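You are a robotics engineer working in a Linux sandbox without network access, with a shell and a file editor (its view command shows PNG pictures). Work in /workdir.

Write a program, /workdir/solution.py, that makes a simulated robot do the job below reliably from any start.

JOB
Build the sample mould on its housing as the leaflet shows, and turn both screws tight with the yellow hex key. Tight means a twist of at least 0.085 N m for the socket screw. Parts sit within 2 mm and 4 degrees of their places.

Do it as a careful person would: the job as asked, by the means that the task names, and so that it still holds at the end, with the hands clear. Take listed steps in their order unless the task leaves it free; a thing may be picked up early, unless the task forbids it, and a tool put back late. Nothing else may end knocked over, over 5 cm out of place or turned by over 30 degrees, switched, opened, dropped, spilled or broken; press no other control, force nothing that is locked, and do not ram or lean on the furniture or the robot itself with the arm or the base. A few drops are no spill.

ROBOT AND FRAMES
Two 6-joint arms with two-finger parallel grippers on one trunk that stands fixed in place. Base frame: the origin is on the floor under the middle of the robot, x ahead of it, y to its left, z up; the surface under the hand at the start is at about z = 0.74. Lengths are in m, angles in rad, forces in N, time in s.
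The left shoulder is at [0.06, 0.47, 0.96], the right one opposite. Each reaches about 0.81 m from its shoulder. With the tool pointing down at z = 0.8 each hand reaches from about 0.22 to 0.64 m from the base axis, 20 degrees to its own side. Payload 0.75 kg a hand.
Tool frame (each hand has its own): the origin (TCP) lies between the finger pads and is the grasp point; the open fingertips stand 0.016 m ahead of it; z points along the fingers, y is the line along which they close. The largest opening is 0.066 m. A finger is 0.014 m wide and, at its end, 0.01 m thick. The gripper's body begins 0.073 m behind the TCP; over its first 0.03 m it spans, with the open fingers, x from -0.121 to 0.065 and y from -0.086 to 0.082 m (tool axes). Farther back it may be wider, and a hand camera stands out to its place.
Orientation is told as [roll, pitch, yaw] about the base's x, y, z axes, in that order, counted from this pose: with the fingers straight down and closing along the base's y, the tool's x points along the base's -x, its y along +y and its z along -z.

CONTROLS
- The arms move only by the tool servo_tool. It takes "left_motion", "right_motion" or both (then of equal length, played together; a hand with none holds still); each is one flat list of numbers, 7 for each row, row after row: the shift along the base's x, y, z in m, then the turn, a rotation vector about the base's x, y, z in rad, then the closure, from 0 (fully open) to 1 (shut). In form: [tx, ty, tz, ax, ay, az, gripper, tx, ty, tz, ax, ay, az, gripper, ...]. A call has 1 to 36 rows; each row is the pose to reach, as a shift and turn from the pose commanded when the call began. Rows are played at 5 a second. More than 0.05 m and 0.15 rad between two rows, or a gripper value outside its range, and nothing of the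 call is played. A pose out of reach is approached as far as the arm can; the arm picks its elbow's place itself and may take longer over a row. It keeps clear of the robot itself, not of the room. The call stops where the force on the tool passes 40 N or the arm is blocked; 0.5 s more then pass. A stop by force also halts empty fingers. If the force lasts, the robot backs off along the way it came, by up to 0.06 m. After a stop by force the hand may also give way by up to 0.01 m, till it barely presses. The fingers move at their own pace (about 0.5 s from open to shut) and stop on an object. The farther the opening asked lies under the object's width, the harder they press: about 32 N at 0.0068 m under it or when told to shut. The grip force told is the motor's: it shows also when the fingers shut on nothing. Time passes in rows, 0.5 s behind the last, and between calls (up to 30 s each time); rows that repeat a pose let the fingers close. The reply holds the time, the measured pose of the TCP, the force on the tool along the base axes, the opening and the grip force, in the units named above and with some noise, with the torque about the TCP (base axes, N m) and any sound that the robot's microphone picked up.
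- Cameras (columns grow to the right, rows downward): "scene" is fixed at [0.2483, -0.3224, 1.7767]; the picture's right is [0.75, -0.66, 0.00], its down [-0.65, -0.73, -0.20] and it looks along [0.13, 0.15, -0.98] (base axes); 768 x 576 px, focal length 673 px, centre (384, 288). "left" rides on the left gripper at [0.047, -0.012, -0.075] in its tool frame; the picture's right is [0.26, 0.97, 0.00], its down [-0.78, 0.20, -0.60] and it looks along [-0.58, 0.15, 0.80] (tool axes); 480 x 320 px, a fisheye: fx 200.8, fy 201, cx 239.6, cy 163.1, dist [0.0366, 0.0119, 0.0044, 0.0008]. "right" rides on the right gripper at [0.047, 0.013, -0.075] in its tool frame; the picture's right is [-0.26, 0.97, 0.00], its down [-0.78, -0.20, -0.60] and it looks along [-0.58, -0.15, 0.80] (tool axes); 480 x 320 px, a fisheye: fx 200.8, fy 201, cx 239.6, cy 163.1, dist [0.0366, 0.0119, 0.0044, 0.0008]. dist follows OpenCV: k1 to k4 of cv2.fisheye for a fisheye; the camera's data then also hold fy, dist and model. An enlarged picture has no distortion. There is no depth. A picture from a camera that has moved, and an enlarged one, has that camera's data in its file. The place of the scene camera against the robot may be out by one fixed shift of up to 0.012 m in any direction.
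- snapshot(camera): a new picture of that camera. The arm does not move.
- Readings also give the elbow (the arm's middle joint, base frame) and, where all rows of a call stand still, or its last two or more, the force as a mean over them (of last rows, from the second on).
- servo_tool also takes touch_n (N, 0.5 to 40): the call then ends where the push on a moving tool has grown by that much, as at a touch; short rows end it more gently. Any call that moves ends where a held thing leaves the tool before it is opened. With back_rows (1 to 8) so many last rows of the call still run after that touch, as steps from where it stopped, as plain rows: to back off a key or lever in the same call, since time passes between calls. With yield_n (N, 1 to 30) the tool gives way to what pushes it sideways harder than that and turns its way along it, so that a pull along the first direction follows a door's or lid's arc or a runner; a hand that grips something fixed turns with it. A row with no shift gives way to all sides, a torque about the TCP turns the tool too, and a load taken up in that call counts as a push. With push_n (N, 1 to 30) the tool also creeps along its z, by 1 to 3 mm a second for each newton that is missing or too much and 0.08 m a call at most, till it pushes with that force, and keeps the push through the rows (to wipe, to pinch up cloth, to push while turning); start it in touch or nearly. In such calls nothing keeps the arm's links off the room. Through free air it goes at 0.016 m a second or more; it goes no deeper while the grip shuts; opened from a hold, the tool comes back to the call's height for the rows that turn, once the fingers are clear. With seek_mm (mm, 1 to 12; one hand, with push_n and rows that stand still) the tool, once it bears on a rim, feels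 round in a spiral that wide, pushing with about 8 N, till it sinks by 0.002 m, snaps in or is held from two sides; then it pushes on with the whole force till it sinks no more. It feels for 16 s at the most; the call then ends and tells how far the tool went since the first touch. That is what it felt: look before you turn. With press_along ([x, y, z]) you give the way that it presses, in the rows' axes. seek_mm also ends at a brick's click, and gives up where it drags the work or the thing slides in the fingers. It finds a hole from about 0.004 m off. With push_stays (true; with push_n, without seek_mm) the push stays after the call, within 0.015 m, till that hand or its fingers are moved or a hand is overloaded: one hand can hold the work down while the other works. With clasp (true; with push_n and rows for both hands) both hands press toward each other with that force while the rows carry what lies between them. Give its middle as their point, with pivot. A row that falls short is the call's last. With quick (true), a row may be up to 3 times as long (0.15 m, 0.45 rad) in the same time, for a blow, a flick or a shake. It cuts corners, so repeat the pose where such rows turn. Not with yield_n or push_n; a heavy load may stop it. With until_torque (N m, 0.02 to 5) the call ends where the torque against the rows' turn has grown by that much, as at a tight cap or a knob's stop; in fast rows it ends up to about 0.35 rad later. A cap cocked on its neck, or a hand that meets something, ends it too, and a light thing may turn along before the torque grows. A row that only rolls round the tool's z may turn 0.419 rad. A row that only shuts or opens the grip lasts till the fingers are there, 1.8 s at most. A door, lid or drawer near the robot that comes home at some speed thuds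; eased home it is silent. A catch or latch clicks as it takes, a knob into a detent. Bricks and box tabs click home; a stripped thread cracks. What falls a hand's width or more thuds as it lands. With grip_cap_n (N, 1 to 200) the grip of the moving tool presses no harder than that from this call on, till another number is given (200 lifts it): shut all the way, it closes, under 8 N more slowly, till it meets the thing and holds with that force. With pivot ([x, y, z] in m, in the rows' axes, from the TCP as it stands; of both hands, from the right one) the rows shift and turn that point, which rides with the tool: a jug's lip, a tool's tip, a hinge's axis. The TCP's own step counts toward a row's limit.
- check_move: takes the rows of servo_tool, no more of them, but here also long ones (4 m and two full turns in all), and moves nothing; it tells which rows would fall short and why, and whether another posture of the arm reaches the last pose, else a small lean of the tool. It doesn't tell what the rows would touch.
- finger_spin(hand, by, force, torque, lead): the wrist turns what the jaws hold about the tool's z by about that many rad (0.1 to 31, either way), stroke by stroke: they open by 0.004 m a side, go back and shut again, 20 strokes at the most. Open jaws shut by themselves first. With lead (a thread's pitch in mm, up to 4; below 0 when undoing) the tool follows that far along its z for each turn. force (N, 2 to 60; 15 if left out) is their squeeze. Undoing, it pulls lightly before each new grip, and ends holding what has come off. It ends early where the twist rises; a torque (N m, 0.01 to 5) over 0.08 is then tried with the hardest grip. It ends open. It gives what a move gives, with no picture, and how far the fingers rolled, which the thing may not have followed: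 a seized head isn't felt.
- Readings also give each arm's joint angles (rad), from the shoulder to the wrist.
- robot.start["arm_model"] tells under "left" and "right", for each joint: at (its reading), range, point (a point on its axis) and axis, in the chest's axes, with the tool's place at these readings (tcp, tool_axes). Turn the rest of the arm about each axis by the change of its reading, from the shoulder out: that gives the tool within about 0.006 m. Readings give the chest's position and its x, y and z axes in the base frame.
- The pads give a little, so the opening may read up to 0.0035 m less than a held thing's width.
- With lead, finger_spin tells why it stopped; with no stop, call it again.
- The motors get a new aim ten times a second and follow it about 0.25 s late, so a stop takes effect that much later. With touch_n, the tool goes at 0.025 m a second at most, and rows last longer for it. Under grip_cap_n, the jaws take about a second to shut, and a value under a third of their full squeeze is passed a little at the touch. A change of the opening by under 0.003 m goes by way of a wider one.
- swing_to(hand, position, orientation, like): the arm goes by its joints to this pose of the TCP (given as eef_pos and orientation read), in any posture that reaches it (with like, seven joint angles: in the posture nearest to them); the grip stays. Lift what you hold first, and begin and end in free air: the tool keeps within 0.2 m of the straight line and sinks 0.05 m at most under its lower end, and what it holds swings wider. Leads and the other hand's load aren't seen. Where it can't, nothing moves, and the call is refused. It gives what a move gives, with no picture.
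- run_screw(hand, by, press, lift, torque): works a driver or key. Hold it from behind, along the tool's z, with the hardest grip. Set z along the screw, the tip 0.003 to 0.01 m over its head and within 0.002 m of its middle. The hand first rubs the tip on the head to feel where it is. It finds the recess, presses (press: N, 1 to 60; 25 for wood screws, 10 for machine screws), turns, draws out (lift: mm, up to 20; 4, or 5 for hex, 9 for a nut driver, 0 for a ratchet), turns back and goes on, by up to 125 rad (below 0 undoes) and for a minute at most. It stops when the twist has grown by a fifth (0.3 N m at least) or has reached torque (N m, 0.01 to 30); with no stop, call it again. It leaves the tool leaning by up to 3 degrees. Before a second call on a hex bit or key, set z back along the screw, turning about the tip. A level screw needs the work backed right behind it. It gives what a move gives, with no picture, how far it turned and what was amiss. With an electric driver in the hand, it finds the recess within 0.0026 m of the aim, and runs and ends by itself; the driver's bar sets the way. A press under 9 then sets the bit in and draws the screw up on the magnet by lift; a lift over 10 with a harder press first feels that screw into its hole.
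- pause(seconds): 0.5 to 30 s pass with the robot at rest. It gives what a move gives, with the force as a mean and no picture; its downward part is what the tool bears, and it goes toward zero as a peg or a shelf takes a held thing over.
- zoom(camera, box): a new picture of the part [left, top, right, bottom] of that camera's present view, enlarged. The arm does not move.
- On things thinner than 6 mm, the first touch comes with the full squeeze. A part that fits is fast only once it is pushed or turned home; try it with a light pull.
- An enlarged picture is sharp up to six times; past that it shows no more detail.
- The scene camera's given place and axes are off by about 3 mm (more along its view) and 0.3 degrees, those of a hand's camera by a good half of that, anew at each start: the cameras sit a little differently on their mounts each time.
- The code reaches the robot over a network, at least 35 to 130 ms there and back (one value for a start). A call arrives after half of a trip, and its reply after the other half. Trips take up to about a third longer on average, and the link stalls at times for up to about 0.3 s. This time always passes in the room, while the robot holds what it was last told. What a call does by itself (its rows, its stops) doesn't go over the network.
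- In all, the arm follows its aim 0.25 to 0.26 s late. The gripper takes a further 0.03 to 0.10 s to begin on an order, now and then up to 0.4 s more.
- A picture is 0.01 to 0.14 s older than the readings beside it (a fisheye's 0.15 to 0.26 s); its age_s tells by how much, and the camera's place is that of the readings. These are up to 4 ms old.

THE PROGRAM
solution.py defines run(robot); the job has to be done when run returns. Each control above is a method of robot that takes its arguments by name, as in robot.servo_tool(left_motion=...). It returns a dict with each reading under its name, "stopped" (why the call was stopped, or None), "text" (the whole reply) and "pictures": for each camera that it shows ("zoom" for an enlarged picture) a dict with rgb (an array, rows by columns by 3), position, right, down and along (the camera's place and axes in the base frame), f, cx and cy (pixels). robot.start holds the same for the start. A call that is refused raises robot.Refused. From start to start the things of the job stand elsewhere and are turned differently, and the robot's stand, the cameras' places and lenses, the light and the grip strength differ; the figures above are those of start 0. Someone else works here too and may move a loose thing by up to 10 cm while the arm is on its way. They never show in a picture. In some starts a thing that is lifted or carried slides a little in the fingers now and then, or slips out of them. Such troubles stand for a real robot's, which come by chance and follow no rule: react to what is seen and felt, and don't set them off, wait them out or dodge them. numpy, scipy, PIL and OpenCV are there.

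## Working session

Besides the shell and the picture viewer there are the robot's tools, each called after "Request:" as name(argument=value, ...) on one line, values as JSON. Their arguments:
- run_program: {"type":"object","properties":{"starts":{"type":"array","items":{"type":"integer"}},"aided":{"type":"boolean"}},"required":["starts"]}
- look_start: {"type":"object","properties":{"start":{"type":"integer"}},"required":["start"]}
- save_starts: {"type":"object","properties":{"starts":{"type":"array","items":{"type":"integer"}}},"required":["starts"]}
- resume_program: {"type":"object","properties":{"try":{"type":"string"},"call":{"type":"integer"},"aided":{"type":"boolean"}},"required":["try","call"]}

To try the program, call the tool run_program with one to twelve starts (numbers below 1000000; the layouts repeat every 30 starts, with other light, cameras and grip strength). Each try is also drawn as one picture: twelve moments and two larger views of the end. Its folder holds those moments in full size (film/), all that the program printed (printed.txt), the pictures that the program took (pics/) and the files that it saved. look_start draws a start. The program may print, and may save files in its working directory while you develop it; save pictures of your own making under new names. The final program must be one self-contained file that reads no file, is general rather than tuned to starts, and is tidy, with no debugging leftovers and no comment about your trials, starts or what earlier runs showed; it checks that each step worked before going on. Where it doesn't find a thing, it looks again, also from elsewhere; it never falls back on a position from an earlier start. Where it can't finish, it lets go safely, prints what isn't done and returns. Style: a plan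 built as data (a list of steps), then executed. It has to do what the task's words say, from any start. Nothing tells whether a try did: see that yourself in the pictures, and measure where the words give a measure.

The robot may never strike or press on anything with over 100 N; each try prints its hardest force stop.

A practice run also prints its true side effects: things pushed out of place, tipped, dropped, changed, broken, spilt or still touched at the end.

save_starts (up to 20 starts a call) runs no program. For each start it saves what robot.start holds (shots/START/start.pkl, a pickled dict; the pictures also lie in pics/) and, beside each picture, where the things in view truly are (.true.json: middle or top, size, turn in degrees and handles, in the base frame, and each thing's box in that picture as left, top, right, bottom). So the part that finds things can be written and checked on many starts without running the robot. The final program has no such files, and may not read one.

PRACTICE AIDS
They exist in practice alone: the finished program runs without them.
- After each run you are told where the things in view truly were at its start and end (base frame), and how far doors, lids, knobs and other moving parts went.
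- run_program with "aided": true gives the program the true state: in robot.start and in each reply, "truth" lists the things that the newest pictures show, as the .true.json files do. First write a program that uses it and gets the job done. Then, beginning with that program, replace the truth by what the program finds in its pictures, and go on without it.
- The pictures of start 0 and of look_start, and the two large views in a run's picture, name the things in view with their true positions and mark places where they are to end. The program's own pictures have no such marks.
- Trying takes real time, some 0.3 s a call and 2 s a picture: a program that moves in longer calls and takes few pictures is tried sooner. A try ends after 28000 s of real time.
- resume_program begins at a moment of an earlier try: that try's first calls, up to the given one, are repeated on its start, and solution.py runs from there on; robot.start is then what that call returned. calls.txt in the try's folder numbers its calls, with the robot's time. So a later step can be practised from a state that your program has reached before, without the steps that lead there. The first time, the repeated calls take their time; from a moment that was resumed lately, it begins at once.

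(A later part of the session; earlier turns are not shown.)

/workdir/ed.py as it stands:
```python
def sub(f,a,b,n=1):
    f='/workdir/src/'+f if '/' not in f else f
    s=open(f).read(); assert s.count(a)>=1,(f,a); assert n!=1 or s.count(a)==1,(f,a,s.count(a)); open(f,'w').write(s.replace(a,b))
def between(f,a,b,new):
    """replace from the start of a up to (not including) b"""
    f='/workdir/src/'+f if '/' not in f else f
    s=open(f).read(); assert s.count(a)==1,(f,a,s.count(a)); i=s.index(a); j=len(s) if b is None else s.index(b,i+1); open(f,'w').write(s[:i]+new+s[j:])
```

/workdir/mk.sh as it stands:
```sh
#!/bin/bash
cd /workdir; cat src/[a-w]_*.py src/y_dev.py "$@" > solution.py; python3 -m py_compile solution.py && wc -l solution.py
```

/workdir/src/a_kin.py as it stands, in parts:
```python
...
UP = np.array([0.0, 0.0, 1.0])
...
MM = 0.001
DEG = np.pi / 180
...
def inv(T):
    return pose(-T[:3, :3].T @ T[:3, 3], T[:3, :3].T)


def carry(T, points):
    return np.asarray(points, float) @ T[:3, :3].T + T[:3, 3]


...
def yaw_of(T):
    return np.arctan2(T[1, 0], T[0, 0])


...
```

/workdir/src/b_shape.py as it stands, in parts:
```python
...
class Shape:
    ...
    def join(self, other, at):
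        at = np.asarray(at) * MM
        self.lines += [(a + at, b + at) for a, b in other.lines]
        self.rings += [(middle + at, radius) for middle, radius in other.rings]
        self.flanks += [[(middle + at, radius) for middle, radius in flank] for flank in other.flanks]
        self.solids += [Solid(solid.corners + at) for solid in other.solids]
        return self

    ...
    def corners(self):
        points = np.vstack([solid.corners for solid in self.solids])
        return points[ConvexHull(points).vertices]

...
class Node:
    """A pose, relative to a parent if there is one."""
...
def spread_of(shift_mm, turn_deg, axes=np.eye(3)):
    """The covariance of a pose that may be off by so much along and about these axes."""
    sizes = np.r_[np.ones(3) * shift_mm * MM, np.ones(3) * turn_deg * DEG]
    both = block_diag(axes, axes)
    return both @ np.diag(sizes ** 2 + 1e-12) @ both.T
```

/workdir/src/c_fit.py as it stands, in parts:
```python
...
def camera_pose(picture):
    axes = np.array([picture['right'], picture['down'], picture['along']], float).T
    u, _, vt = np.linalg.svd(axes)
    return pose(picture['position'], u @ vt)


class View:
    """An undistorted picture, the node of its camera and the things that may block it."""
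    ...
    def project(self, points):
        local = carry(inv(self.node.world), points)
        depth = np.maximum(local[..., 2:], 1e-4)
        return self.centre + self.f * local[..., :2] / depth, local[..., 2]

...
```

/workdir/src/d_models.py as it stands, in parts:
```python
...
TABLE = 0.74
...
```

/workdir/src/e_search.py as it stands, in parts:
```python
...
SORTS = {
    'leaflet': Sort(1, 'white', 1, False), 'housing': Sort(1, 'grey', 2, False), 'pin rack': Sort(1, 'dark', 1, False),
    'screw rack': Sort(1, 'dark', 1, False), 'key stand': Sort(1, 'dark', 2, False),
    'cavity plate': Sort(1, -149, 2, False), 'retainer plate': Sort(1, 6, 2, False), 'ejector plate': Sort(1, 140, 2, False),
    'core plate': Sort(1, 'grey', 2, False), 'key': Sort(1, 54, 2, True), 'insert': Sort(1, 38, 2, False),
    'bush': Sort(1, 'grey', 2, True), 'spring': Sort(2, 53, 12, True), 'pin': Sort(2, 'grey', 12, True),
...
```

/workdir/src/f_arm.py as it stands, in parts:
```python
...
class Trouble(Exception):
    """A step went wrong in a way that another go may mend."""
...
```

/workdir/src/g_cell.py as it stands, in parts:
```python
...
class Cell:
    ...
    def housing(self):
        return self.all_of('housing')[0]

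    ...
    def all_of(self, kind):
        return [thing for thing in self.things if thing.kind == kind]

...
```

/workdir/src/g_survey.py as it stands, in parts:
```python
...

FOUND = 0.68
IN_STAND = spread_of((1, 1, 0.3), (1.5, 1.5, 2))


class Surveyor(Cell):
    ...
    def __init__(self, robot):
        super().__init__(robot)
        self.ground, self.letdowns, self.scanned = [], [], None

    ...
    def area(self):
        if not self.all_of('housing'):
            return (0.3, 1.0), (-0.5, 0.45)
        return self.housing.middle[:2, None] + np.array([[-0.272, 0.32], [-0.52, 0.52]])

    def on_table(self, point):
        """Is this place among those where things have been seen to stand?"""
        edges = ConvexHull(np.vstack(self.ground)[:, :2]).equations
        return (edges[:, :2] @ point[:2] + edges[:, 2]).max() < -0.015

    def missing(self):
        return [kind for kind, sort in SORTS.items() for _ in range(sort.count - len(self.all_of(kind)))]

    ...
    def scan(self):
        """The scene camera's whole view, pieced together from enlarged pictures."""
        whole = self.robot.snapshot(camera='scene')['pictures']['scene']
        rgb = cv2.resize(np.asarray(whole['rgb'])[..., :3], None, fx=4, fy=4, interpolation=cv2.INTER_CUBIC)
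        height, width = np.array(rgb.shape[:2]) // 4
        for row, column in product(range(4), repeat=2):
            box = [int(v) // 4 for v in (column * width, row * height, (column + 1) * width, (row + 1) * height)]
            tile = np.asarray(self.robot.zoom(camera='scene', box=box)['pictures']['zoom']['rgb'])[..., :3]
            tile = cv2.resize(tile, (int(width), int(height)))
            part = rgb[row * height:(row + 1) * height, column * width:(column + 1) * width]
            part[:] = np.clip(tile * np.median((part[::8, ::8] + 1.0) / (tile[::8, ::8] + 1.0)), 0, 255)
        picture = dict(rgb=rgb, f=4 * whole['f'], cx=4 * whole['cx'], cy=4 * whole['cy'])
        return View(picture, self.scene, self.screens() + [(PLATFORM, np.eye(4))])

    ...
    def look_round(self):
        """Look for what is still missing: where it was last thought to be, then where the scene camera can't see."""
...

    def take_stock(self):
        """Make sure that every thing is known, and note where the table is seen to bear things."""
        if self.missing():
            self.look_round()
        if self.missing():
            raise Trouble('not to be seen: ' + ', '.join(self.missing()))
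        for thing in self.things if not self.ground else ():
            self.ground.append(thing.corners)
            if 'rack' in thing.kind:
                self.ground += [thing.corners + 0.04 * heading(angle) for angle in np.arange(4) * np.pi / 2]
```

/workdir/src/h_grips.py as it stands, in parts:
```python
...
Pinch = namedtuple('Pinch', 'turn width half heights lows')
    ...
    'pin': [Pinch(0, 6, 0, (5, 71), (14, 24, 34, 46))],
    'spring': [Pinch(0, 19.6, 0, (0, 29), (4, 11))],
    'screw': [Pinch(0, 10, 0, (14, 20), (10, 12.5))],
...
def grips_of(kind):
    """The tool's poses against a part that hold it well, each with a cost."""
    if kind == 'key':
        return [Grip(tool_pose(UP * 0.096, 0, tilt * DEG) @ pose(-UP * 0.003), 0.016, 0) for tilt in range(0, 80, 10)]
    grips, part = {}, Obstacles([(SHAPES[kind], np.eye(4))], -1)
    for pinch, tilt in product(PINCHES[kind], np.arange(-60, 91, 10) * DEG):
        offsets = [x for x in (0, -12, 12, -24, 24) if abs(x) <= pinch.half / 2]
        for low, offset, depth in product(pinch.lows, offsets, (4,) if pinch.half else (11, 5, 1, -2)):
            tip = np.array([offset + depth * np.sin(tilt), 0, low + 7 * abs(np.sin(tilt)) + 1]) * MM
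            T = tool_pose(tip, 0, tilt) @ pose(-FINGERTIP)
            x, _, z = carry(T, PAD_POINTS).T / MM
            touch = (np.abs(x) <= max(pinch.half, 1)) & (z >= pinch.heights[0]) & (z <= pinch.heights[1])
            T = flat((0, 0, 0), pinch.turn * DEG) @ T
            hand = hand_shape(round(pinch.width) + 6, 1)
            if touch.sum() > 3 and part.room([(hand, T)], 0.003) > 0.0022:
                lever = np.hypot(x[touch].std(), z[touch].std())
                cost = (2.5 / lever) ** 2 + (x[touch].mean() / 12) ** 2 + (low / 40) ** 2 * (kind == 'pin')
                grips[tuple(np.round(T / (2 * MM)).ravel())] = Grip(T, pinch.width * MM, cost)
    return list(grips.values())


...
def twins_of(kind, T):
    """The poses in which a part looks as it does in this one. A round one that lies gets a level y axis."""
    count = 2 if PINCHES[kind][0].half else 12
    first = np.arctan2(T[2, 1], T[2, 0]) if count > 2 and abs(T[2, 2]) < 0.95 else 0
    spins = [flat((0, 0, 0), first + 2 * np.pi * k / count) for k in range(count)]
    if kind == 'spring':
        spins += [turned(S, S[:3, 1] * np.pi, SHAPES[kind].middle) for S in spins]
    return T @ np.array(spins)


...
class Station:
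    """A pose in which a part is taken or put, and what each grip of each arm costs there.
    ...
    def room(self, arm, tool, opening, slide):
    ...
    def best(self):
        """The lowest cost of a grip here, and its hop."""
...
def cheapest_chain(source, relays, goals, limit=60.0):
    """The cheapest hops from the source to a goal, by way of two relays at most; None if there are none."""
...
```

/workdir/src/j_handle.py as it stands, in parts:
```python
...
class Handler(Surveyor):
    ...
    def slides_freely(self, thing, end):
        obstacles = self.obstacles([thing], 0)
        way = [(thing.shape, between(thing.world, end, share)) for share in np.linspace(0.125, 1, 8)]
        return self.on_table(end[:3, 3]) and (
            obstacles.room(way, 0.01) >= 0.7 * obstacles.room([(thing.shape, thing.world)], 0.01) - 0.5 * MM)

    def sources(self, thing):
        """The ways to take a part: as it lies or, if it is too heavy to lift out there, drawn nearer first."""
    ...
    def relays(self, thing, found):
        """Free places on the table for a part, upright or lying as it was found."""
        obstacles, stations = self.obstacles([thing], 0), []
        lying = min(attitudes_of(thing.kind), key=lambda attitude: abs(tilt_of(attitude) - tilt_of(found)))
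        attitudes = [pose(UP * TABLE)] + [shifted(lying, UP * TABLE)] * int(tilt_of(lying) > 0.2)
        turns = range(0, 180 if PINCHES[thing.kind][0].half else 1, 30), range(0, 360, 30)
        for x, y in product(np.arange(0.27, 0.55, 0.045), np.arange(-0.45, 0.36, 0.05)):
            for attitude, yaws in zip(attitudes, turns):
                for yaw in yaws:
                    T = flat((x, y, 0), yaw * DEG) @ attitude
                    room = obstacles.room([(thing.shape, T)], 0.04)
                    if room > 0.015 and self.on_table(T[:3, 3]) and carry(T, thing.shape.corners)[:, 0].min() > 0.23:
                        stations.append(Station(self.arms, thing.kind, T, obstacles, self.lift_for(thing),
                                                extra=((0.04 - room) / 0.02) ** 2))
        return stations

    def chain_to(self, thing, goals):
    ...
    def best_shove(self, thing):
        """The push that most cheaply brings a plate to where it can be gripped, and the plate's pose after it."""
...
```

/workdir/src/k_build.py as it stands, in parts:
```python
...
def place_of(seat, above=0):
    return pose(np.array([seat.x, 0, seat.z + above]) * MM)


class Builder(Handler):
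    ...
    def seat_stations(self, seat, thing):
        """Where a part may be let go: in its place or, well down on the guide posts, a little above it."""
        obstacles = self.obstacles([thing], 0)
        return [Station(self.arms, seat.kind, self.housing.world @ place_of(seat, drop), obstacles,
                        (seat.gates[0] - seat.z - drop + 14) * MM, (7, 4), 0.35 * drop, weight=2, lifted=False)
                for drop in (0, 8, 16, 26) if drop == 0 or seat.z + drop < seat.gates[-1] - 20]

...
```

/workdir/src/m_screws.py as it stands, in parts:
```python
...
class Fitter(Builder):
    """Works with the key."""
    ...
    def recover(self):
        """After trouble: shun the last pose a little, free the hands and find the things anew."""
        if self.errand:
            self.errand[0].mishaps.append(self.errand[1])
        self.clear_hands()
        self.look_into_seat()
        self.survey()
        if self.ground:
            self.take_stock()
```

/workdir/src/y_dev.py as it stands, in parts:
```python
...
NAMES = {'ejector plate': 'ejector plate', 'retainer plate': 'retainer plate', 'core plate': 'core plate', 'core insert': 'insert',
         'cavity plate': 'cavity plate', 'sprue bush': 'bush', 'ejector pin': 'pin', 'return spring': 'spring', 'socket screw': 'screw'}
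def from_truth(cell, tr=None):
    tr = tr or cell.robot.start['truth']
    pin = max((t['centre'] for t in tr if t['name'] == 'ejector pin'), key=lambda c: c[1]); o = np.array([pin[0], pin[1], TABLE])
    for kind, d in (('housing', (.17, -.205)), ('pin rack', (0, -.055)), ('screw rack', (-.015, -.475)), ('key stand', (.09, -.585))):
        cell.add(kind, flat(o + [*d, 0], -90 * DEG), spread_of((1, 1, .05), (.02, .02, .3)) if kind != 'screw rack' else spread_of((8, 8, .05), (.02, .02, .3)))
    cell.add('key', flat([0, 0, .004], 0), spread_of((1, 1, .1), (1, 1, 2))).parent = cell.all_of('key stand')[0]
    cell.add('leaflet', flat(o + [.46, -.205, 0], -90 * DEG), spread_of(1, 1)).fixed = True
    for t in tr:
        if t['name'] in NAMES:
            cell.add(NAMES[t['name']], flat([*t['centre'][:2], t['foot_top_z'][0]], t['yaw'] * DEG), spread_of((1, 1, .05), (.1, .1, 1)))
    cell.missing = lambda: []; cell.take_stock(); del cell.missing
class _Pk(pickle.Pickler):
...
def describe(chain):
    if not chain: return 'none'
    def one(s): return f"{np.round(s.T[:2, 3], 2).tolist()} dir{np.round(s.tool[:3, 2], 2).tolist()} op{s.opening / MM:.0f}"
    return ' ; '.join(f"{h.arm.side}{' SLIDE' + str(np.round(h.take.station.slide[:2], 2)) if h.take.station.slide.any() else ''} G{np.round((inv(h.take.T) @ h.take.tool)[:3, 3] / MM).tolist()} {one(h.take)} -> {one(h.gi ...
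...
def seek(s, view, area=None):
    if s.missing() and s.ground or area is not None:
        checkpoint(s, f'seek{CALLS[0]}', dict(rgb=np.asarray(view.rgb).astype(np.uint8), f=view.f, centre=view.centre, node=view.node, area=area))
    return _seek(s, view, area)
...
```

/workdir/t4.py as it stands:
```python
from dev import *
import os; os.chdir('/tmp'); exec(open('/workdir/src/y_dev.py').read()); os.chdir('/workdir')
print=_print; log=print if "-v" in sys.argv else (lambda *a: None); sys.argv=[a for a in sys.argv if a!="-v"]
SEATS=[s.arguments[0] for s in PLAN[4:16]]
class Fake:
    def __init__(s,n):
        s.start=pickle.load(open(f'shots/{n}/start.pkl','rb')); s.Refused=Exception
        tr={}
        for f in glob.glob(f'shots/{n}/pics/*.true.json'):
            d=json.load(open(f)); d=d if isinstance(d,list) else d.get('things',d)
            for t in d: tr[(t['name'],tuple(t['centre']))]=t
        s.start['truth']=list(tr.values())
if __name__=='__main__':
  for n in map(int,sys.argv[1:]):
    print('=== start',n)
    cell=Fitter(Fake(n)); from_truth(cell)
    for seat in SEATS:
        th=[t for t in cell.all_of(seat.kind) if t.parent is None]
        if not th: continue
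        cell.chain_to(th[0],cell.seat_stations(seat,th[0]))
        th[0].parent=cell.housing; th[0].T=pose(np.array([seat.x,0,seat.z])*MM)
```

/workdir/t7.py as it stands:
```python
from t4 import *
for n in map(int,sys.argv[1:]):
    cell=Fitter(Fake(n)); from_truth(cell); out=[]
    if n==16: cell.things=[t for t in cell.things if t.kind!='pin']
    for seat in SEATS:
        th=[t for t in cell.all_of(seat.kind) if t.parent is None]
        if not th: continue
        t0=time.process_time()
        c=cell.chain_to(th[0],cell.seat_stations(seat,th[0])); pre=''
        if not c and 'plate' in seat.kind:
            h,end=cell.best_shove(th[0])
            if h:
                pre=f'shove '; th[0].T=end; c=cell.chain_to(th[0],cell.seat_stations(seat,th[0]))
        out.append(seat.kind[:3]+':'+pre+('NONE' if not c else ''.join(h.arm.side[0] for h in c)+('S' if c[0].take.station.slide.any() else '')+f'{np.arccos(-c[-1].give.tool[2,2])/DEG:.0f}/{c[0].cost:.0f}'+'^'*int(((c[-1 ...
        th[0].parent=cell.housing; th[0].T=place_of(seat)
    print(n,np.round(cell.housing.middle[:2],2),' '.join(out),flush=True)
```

View /workdir/v/a.png

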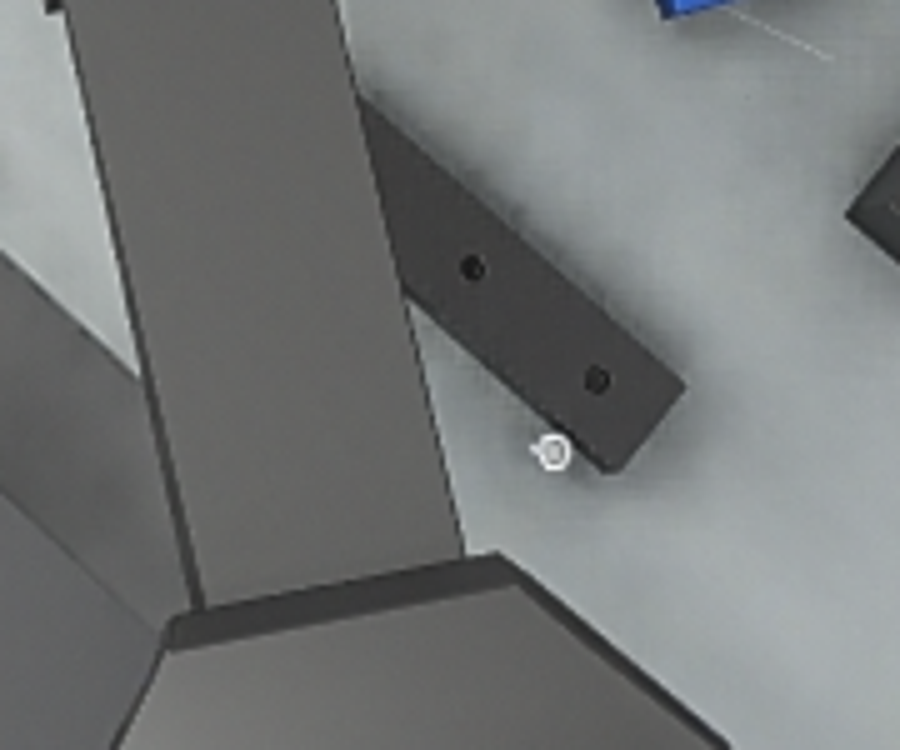

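```bash
cd /workdir; python3 - <<'E'
from ed import *
f='h_grips.py'
sub(f,"""        offsets = [x for x in (0, -12, 12, -24, 24) if abs(x) <= pinch.half / 2]
""","""        offsets = (0, -4.5, 4.5) if kind == 'screw' else [x for x in (0, -12, 12, -24, 24) if abs(x) <= pinch.half / 2]
""")
sub(f,"""                grips[tuple(""","""                cost += (kind == 'screw') * abs(offset) * 0.6
                grips[tuple(""")
E
cat > t10.py <<'E'
from t4 import *
cell=Fitter(Fake(0)); from_truth(cell)
for seat in SEATS[:3]:
    th=[t for t in cell.all_of(seat.kind) if t.parent is None][0]; th.parent=cell.housing; th.T=place_of(seat)
seat=SEATS[3]; th=cell.all_of(seat.kind)[0]
for k in range(3):
    print(th.middle,yaw_of(th.T)/DEG)
    S=next(cell.sources(th)); c,h=S.best(); print('source',c,describe([h]) if h else None)
    c=cell.chain_to(th,cell.seat_stations(seat,th)); print(describe(c))
    if c: break
    h,end=cell.best_shove(th); print(describe([h]) if h else None)
    if not h: break
    th.T=end
E
OMP_NUM_THREADS=1 python3 t10.py & OMP_NUM_THREADS=1 python3 t7.py 12; wait
```

```text
[0.592 0.051 0.745] -87.0
source inf None
none
left SLIDE[ 0.02 -0.04] G[-66.0, -24.0, 20.0] [0.59, 0.05] dir[0.2, -0.46, -0.87] op20 -> [0.59, 0.05] dir[0.2, -0.46, -0.87] op20
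[0.6037 0.0234 0.745 ] -66.99999999999999
source 8.773854318791166 left G[-31.0, 0.0, 20.0] [0.6, 0.02] dir[0.3, -0.71, -0.64] op64 -> [0.6, 0.02] dir[0.3, -0.71, -0.64] op64
none
left SLIDE[ 0.01 -0.03] G[-69.0, -0.0, 20.0] [0.6, 0.02] dir[0.25, -0.59, -0.77] op20 -> [0.6, 0.02] dir[0.25, -0.59, -0.77] op20
[ 0.6154 -0.0042  0.745 ] -66.99999999999999
source 17.859315398459778 left G[-31.0, 0.0, 20.0] [0.62, -0.0] dir[0.3, -0.71, -0.64] op64 -> [0.62, -0.0] dir[0.3, -0.71, -0.64] op64
none
None
12 [ 0.5  -0.05] eje:r50/12^ pin:r50/12 pin:r40/9 ret:lr40/15 spr:r40/9 spr:lr30/15^ cor:lr40/12 ins:r30/12 cav:r30/8 bus:r40/8 scr:NONE scr:r30/9
```

```bash
cd /workdir; python3 - <<'E'
from t4 import *
ims=[]
for n in range(20):
    F=Fake(n); tr=F.start['truth']; pin=max((t['centre'] for t in tr if t['name']=='ejector pin'),key=lambda c:c[1]); h=np.array([pin[0]+.17,pin[1]-.205,TABLE])
    p=F.start['pictures']['scene']; v=View(p,Node(camera_pose(p))); im=np.ascontiguousarray(v.rgb.astype(np.uint8))
    P=v.project(h+np.array([[-.25,-.46,0],[-.25,.46,0],[.15,.46,0],[.15,-.46,0]]))[0]
    cv2.polylines(im,[P.astype(np.int32)],True,(255,0,255),2); cv2.putText(im,str(n),(10,40),0,1.3,(255,0,0),3)
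    ims.append(cv2.resize(im,(384,288),interpolation=cv2.INTER_AREA))
Image.fromarray(np.vstack([np.hstack(ims[i:i+5]) for i in range(0,20,5)])).save('v/a.png')
E
```

```text
(no output)
```

View /workdir/v/a.png

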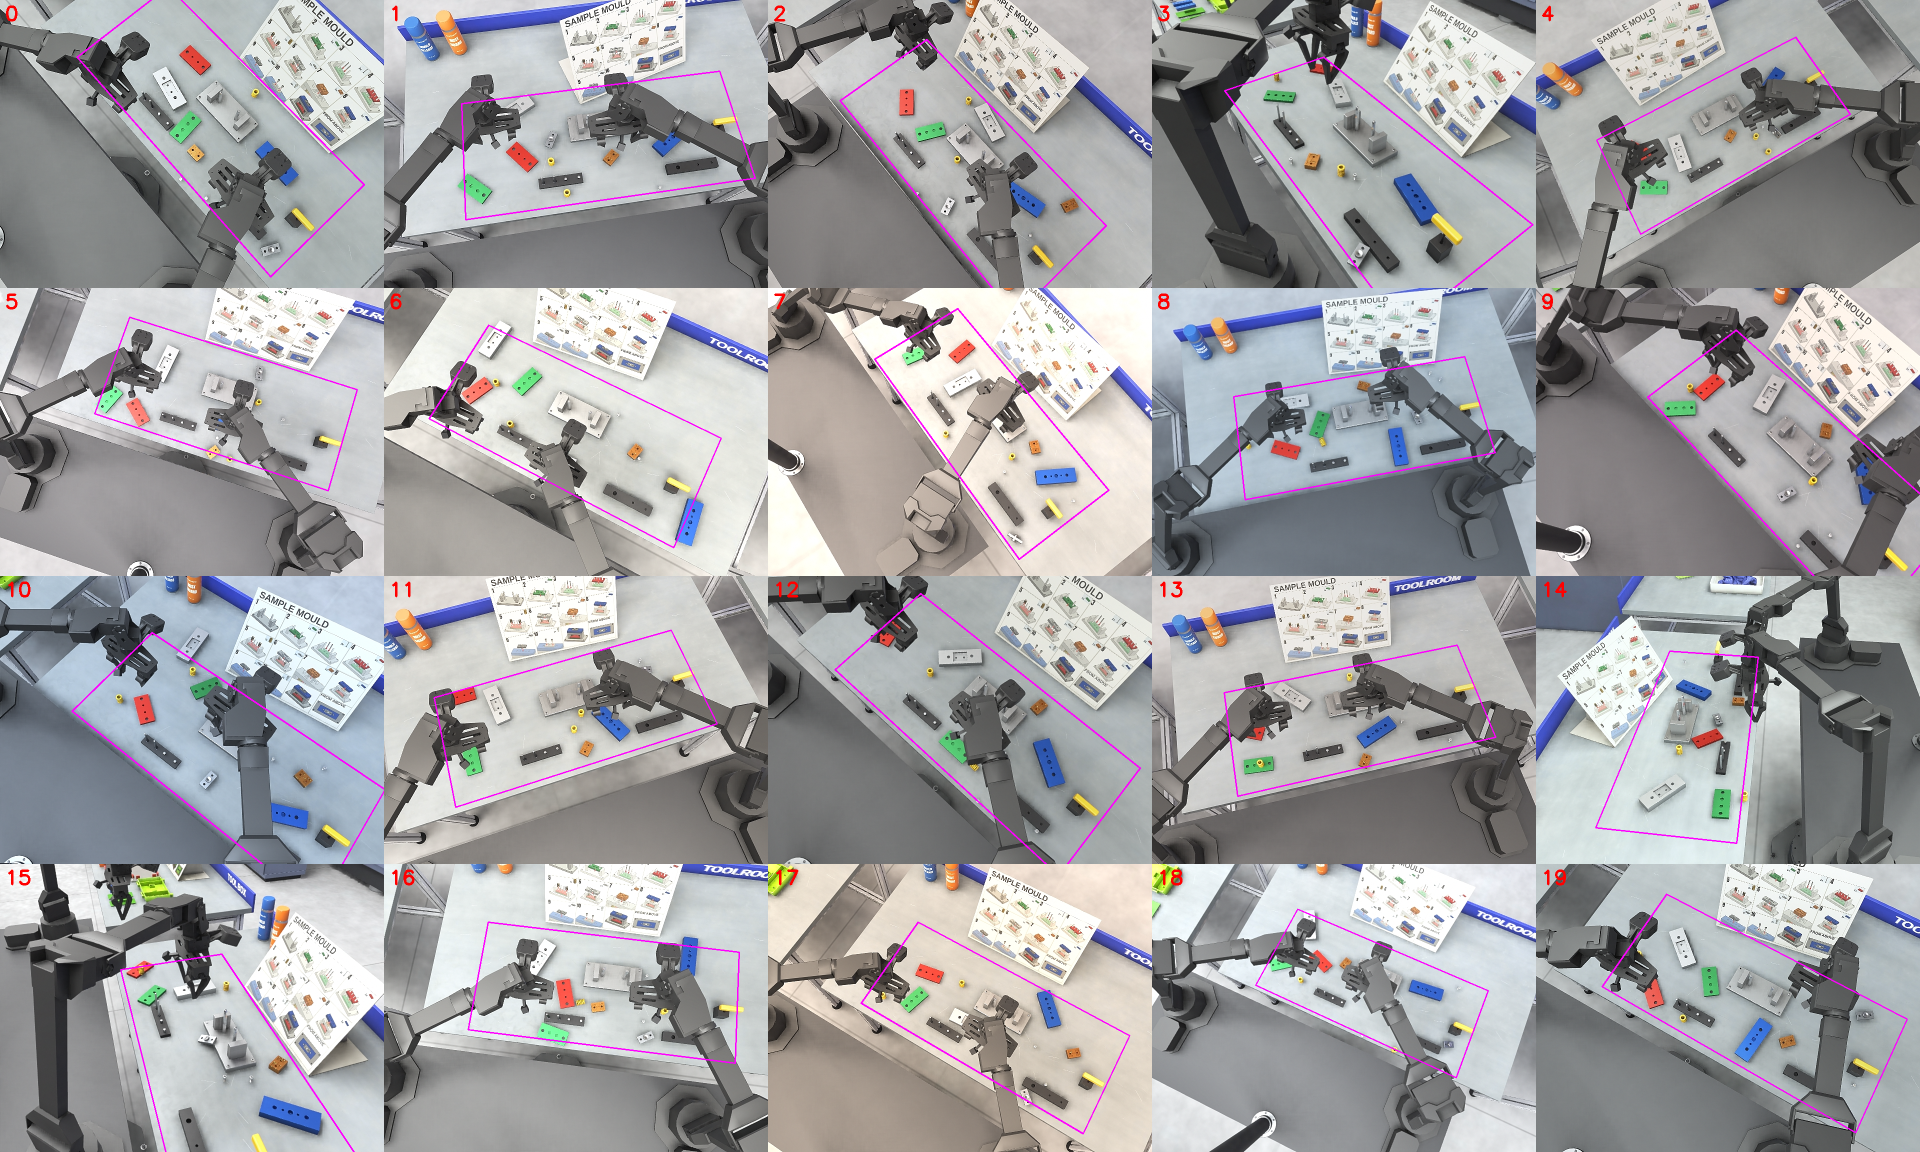

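```bash
cd /workdir; python3 - <<'E'
from ed import *
f='g_survey.py'
between(f,"    def on_table(self, point):","    def missing(",'''    def on_table(self, points):
        """Are these points over the bench that the housing is bolted to?"""
        offsets = (points - self.housing.middle)[:, :2]
        return ((offsets > BENCH[:, 0] + 0.018) & (offsets < BENCH[:, 1] - 0.018)).all()

''')
sub(f,"np.array([[-0.272, 0.32], [-0.52, 0.52]])","BENCH")
sub(f,"FOUND = 0.68\n","FOUND = 0.68\nBENCH = np.array([[-0.272, 0.32], [-0.52, 0.52]])\n")
sub(f,"self.ground, self.letdowns, self.scanned = [], [], None","self.letdowns, self.scanned, self.stocked = [], None, False")
between(f,"    def take_stock(self):",None,'''    def take_stock(self):
        """Make sure that every thing is known."""
        self.stocked = True
        if self.missing():
            self.look_round()
        if self.missing():
            raise Trouble('not to be seen: ' + ', '.join(self.missing()))
''')
sub('m_screws.py',"if self.ground:","if self.stocked:")
sub('y_dev.py',"s.missing() and s.ground","s.missing() and s.stocked")
sub('y_dev.py',"cell.missing = lambda: []; cell.take_stock(); del cell.missing","cell.stocked = True")
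sub('y_dev.py',"t['foot_top_z'][0]], t['yaw'] * DEG), spread_of((1, 1, .05), (.1, .1, 1)))","t['foot_top_z'][0]], t['yaw'] * DEG * (SORTS[NAMES[t['name']]].folds < 12)), spread_of((1, 1, .05), (.1, .1, 1)))")
f='j_handle.py'
sub(f,"self.on_table(end[:3, 3])","self.on_table(carry(end, thing.shape.corners))")
sub(f,"""                    if room > 0.015 and self.on_table(T[:3, 3]) and carry(T, thing.shape.corners)[:, 0].min() > 0.23:
""","""                    corners = carry(T, thing.shape.corners)
                    if room > 0.015 and self.on_table(corners) and corners[:, 0].min() > 0.23:
""")
E
export OMP_NUM_THREADS=1; (timeout 560 python3 t7.py 0 1 2 3 10 11 > /tmp/a.txt 2>&1 &  timeout 560 python3 t7.py 12 13 14 16 > /tmp/b.txt 2>&1; wait); cat /tmp/a.txt /tmp/b.txt; ./mk.sh
```

```text
0 [ 0.55 -0.15] eje:r20/12^ pin:r30/8 pin:r60/9 ret:shove lr50/27 spr:NONE spr:r20/10^ cor:r30/8 ins:r30/8 cav:r40/7 bus:r30/8 scr:r30/11 scr:r30/8
1 [ 0.5 -0.1] eje:lr30/19 pin:r30/8 pin:r50/9 ret:lr30/18 spr:r40/9 spr:r30/11^ cor:l50/23 ins:r30/8 cav:r30/6 bus:lr30/14 scr:r30/11 scr:r30/8
2 [0.45 0.1 ] eje:l10/8^ pin:l10/7 pin:l10/7 ret:l10/7 spr:l0/6 spr:l20/6 cor:l30/10 ins:r50/15 cav:r50/11 bus:l20/7 scr:l30/8 scr:r40/11
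3 [ 0.5 -0.2] eje:lr30/15 pin:r10/6 pin:r10/7 ret:lr20/14 spr:lr20/11 spr:r10/6 cor:shove lr20/12 ins:r0/8 cav:r10/5 bus:r10/8 scr:r10/7 scr:r10/7
10 [ 0.45 -0.2 ] eje:lr30/20 pin:r10/6 pin:r10/7 ret:r30/9 spr:lr10/14 spr:r40/13 cor:lrS20/20 ins:r20/7 cav:r10/6 bus:r20/7 scr:r10/7 scr:r10/7
11 [ 0.55 -0.1 ] eje:lr30/20 pin:r50/10 pin:r60/9 ret:shove lr40/18 spr:r40/11 spr:r30/11^ cor:lr50/15 ins:r40/10 cav:r40/13 bus:r20/13 scr:r30/12 scr:r30/8
12 [ 0.5  -0.05] eje:r50/12^ pin:r50/12 pin:r40/9 ret:lr40/15 spr:r40/9 spr:lr30/15^ cor:lr40/14 ins:r30/12 cav:r30/8 bus:r40/8 scr:rl40/24 scr:r30/9
13 [ 0.5  -0.15] eje:lr30/15 pin:r20/7 pin:r50/9 ret:lr30/14 spr:lr30/12 spr:r20/12^ cor:shove lr20/12 ins:r20/7 cav:r20/6 bus:r10/11 scr:r20/9 scr:r10/8
14 [ 0.6 -0.1] eje:lr50/45^^^ pin:r60/12 pin:r50/10 ret:rr50/35^^ spr:lr50/50^^ spr:lr40/19^^ cor:lr40/32 ins:r50/18 cav:r50/15 bus:r60/11 scr:r40/15 scr:r40/9
16 [ 0.5 -0.2] eje:lr30/19 ret:r10/7 spr:r20/6 spr:r10/6 cor:lr20/13 ins:r20/7 cav:r10/5 bus:r20/7 scr:r10/7 scr:r10/7
2686 solution.py
```

```bash
cd /workdir; cat > t10.py <<'E'
from t4 import *
cell=Fitter(Fake(0)); from_truth(cell)
for seat in SEATS[:4]:
    th=[t for t in cell.all_of(seat.kind) if t.parent is None][0]; th.parent=cell.housing; th.T=place_of(seat)
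seat=SEATS[4]; th=cell.all_of(seat.kind)[0]
S=next(cell.sources(th)); c,h=S.best(); print('source',c,describe([h]) if h else None)
N=[0]; _c=Station.check
def chk(s,c): N[0]+=1; return _c(s,c)
Station.check=chk
t0=time.process_time(); R=cell.relays(th,th.world); print(len(R),time.process_time()-t0)
c=cheapest_chain(S,R,cell.seat_stations(seat,th),100); print(describe(c),c and c[0].cost,N,time.process_time()-t0)
E
OMP_NUM_THREADS=1 python3 t10.py
```

```text
source inf None
57 0.8808197009999998
none None [0] 0.9541228769999999
```

```bash
cd /workdir; sed -i 's/count = 2 if PINCHES\[kind\]\[0\].half else 12/count = 2 if PINCHES[kind][0].half else 24/' src/h_grips.py; cat >> t10.py <<'E'
S=next(cell.sources(th)); arm=cell.arms[1]
for p,g in zip(*np.nonzero(np.isfinite(S.cost[1]))):
    tool=S.tools[p,g]; r=S.room(arm,tool,.026,0*UP)
    if r>-.004 and p<24: print(p*15,np.round(tool[:3,2],2),np.round(tool[2,0],2),np.round((inv(S.poses[p])@tool)[:3,3]/MM),round(S.cost[1,p,g],1),round(r/MM,1))
E
OMP_NUM_THREADS=1 python3 t10.py | cut -c1-300 | head -40
```

```text
source 16.055693097425188 right G[12.0, 0.0, 27.0] [0.66, -0.17] dir[0.17, 0.62, -0.77] op34 -> [0.66, -0.17] dir[0.17, 0.62, -0.77] op34
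57 1.3056308500000002
right G[12.0, 0.0, 27.0] [0.66, -0.17] dir[0.17, 0.62, -0.77] op34 -> [0.55, -0.11] dir[-0.0, 0.64, -0.77] op27 24.636986980835555 [12] 1.488635717
0 [ 0.5   0.   -0.87] -0.5 [-0.  0. 22.] 12.0 0.6
0 [ 0.5   0.   -0.87] -0.5 [-3.  0. 22.] 11.5 -1.0
0 [ 0.5   0.   -0.87] -0.5 [-7.  0. 22.] 5.0 -2.7
0 [ 0.5   0.   -0.87] -0.5 [-0.  0. 29.] 11.7 0.1
0 [ 0.5   0.   -0.87] -0.5 [-3.  0. 29.] 5.3 -1.8
0 [ 0.5   0.   -0.87] -0.5 [-7.  0. 29.] 4.7 -3.4
0 [ 0.64  0.   -0.77] -0.64 [-1.  0. 22.] 3.4 -3.4
0 [ 0.64  0.   -0.77] -0.64 [-1.  0. 29.] 3.1 -3.5
15 [ 0.48  0.13 -0.87] -0.5 [-0.  0. 22.] 4.2 -0.0
15 [ 0.48  0.13 -0.87] -0.5 [-3.  0. 22.] 3.8 -2.9
15 [ 0.48  0.13 -0.87] -0.5 [-0.  0. 29.] 4.0 -0.0
15 [ 0.48  0.13 -0.87] -0.5 [-3.  0. 29.] 3.6 -2.9
15 [ 0.48  0.13 -0.87] -0.5 [-7.  0. 29.] 3.2 -3.8
45 [ 0.35  0.35 -0.87] -0.5 [-0.  0. 29.] 4.5 -2.9
45 [ 0.35  0.35 -0.87] -0.5 [-3.  0. 29.] 4.1 -3.3
75 [ 0.2   0.74 -0.64] -0.77 [-6.  0. 29.] 12.7 -3.8
75 [ 0.2   0.74 -0.64] -0.77 [-9.  0. 29.] 12.4 -1.6
75 [ 0.2   0.74 -0.64] -0.77 [-12.   0.  29.] 12.2 -0.3
180 [ 0.5  -0.   -0.87] 0.5 [ 7.  0. 20.] 5.0 -4.0
180 [ 0.5  -0.   -0.87] 0.5 [ 9.  0. 20.] 4.7 -3.9
180 [ 0.5  -0.   -0.87] 0.5 [10.  0. 20.] 4.5 -3.9
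180 [ 0.5  -0.   -0.87] 0.5 [ 7.  0. 27.] 4.8 -4.0
180 [ 0.5  -0.   -0.87] 0.5 [ 9.  0. 27.] 4.5 -2.7
180 [ 0.5  -0.   -0.87] 0.5 [10.  0. 27.] 4.3 -2.0
225 [ 0.35  0.35 -0.87] 0.5 [ 4.  0. 27.] 4.1 -3.3
255 [ 0.17  0.62 -0.77] 0.64 [12.  0. 27.] 13.4 2.8
345 [ 0.62 -0.17 -0.77] -0.64 [-1. -0. 22.] 12.5 -3.5
345 [ 0.62 -0.17 -0.77] -0.64 [-1. -0. 29.] 12.2 -3.5
```

```bash
cd /workdir; python3 - <<'E'
from ed import *
sub('h_grips.py',"Pinch(0, 19.6, 0, (0, 29), (4, 11))","Pinch(0, 19.6, 0, (0, 29), (4, 11, 17))")
E
OMP_NUM_THREADS=1 python3 t7.py 0; ./mk.sh; python3 -m pyflakes solution.py 2>&1 | head
```

```text
0 [ 0.55 -0.15] eje:r20/12^ pin:r30/8 pin:r40/9 ret:shove lr50/27 spr:r40/22 spr:r30/8 cor:r30/8 ins:r30/8 cav:r40/7 bus:r30/8 scr:r40/11 scr:r30/8
2686 solution.py
python3.13: No module named pyflakes
```

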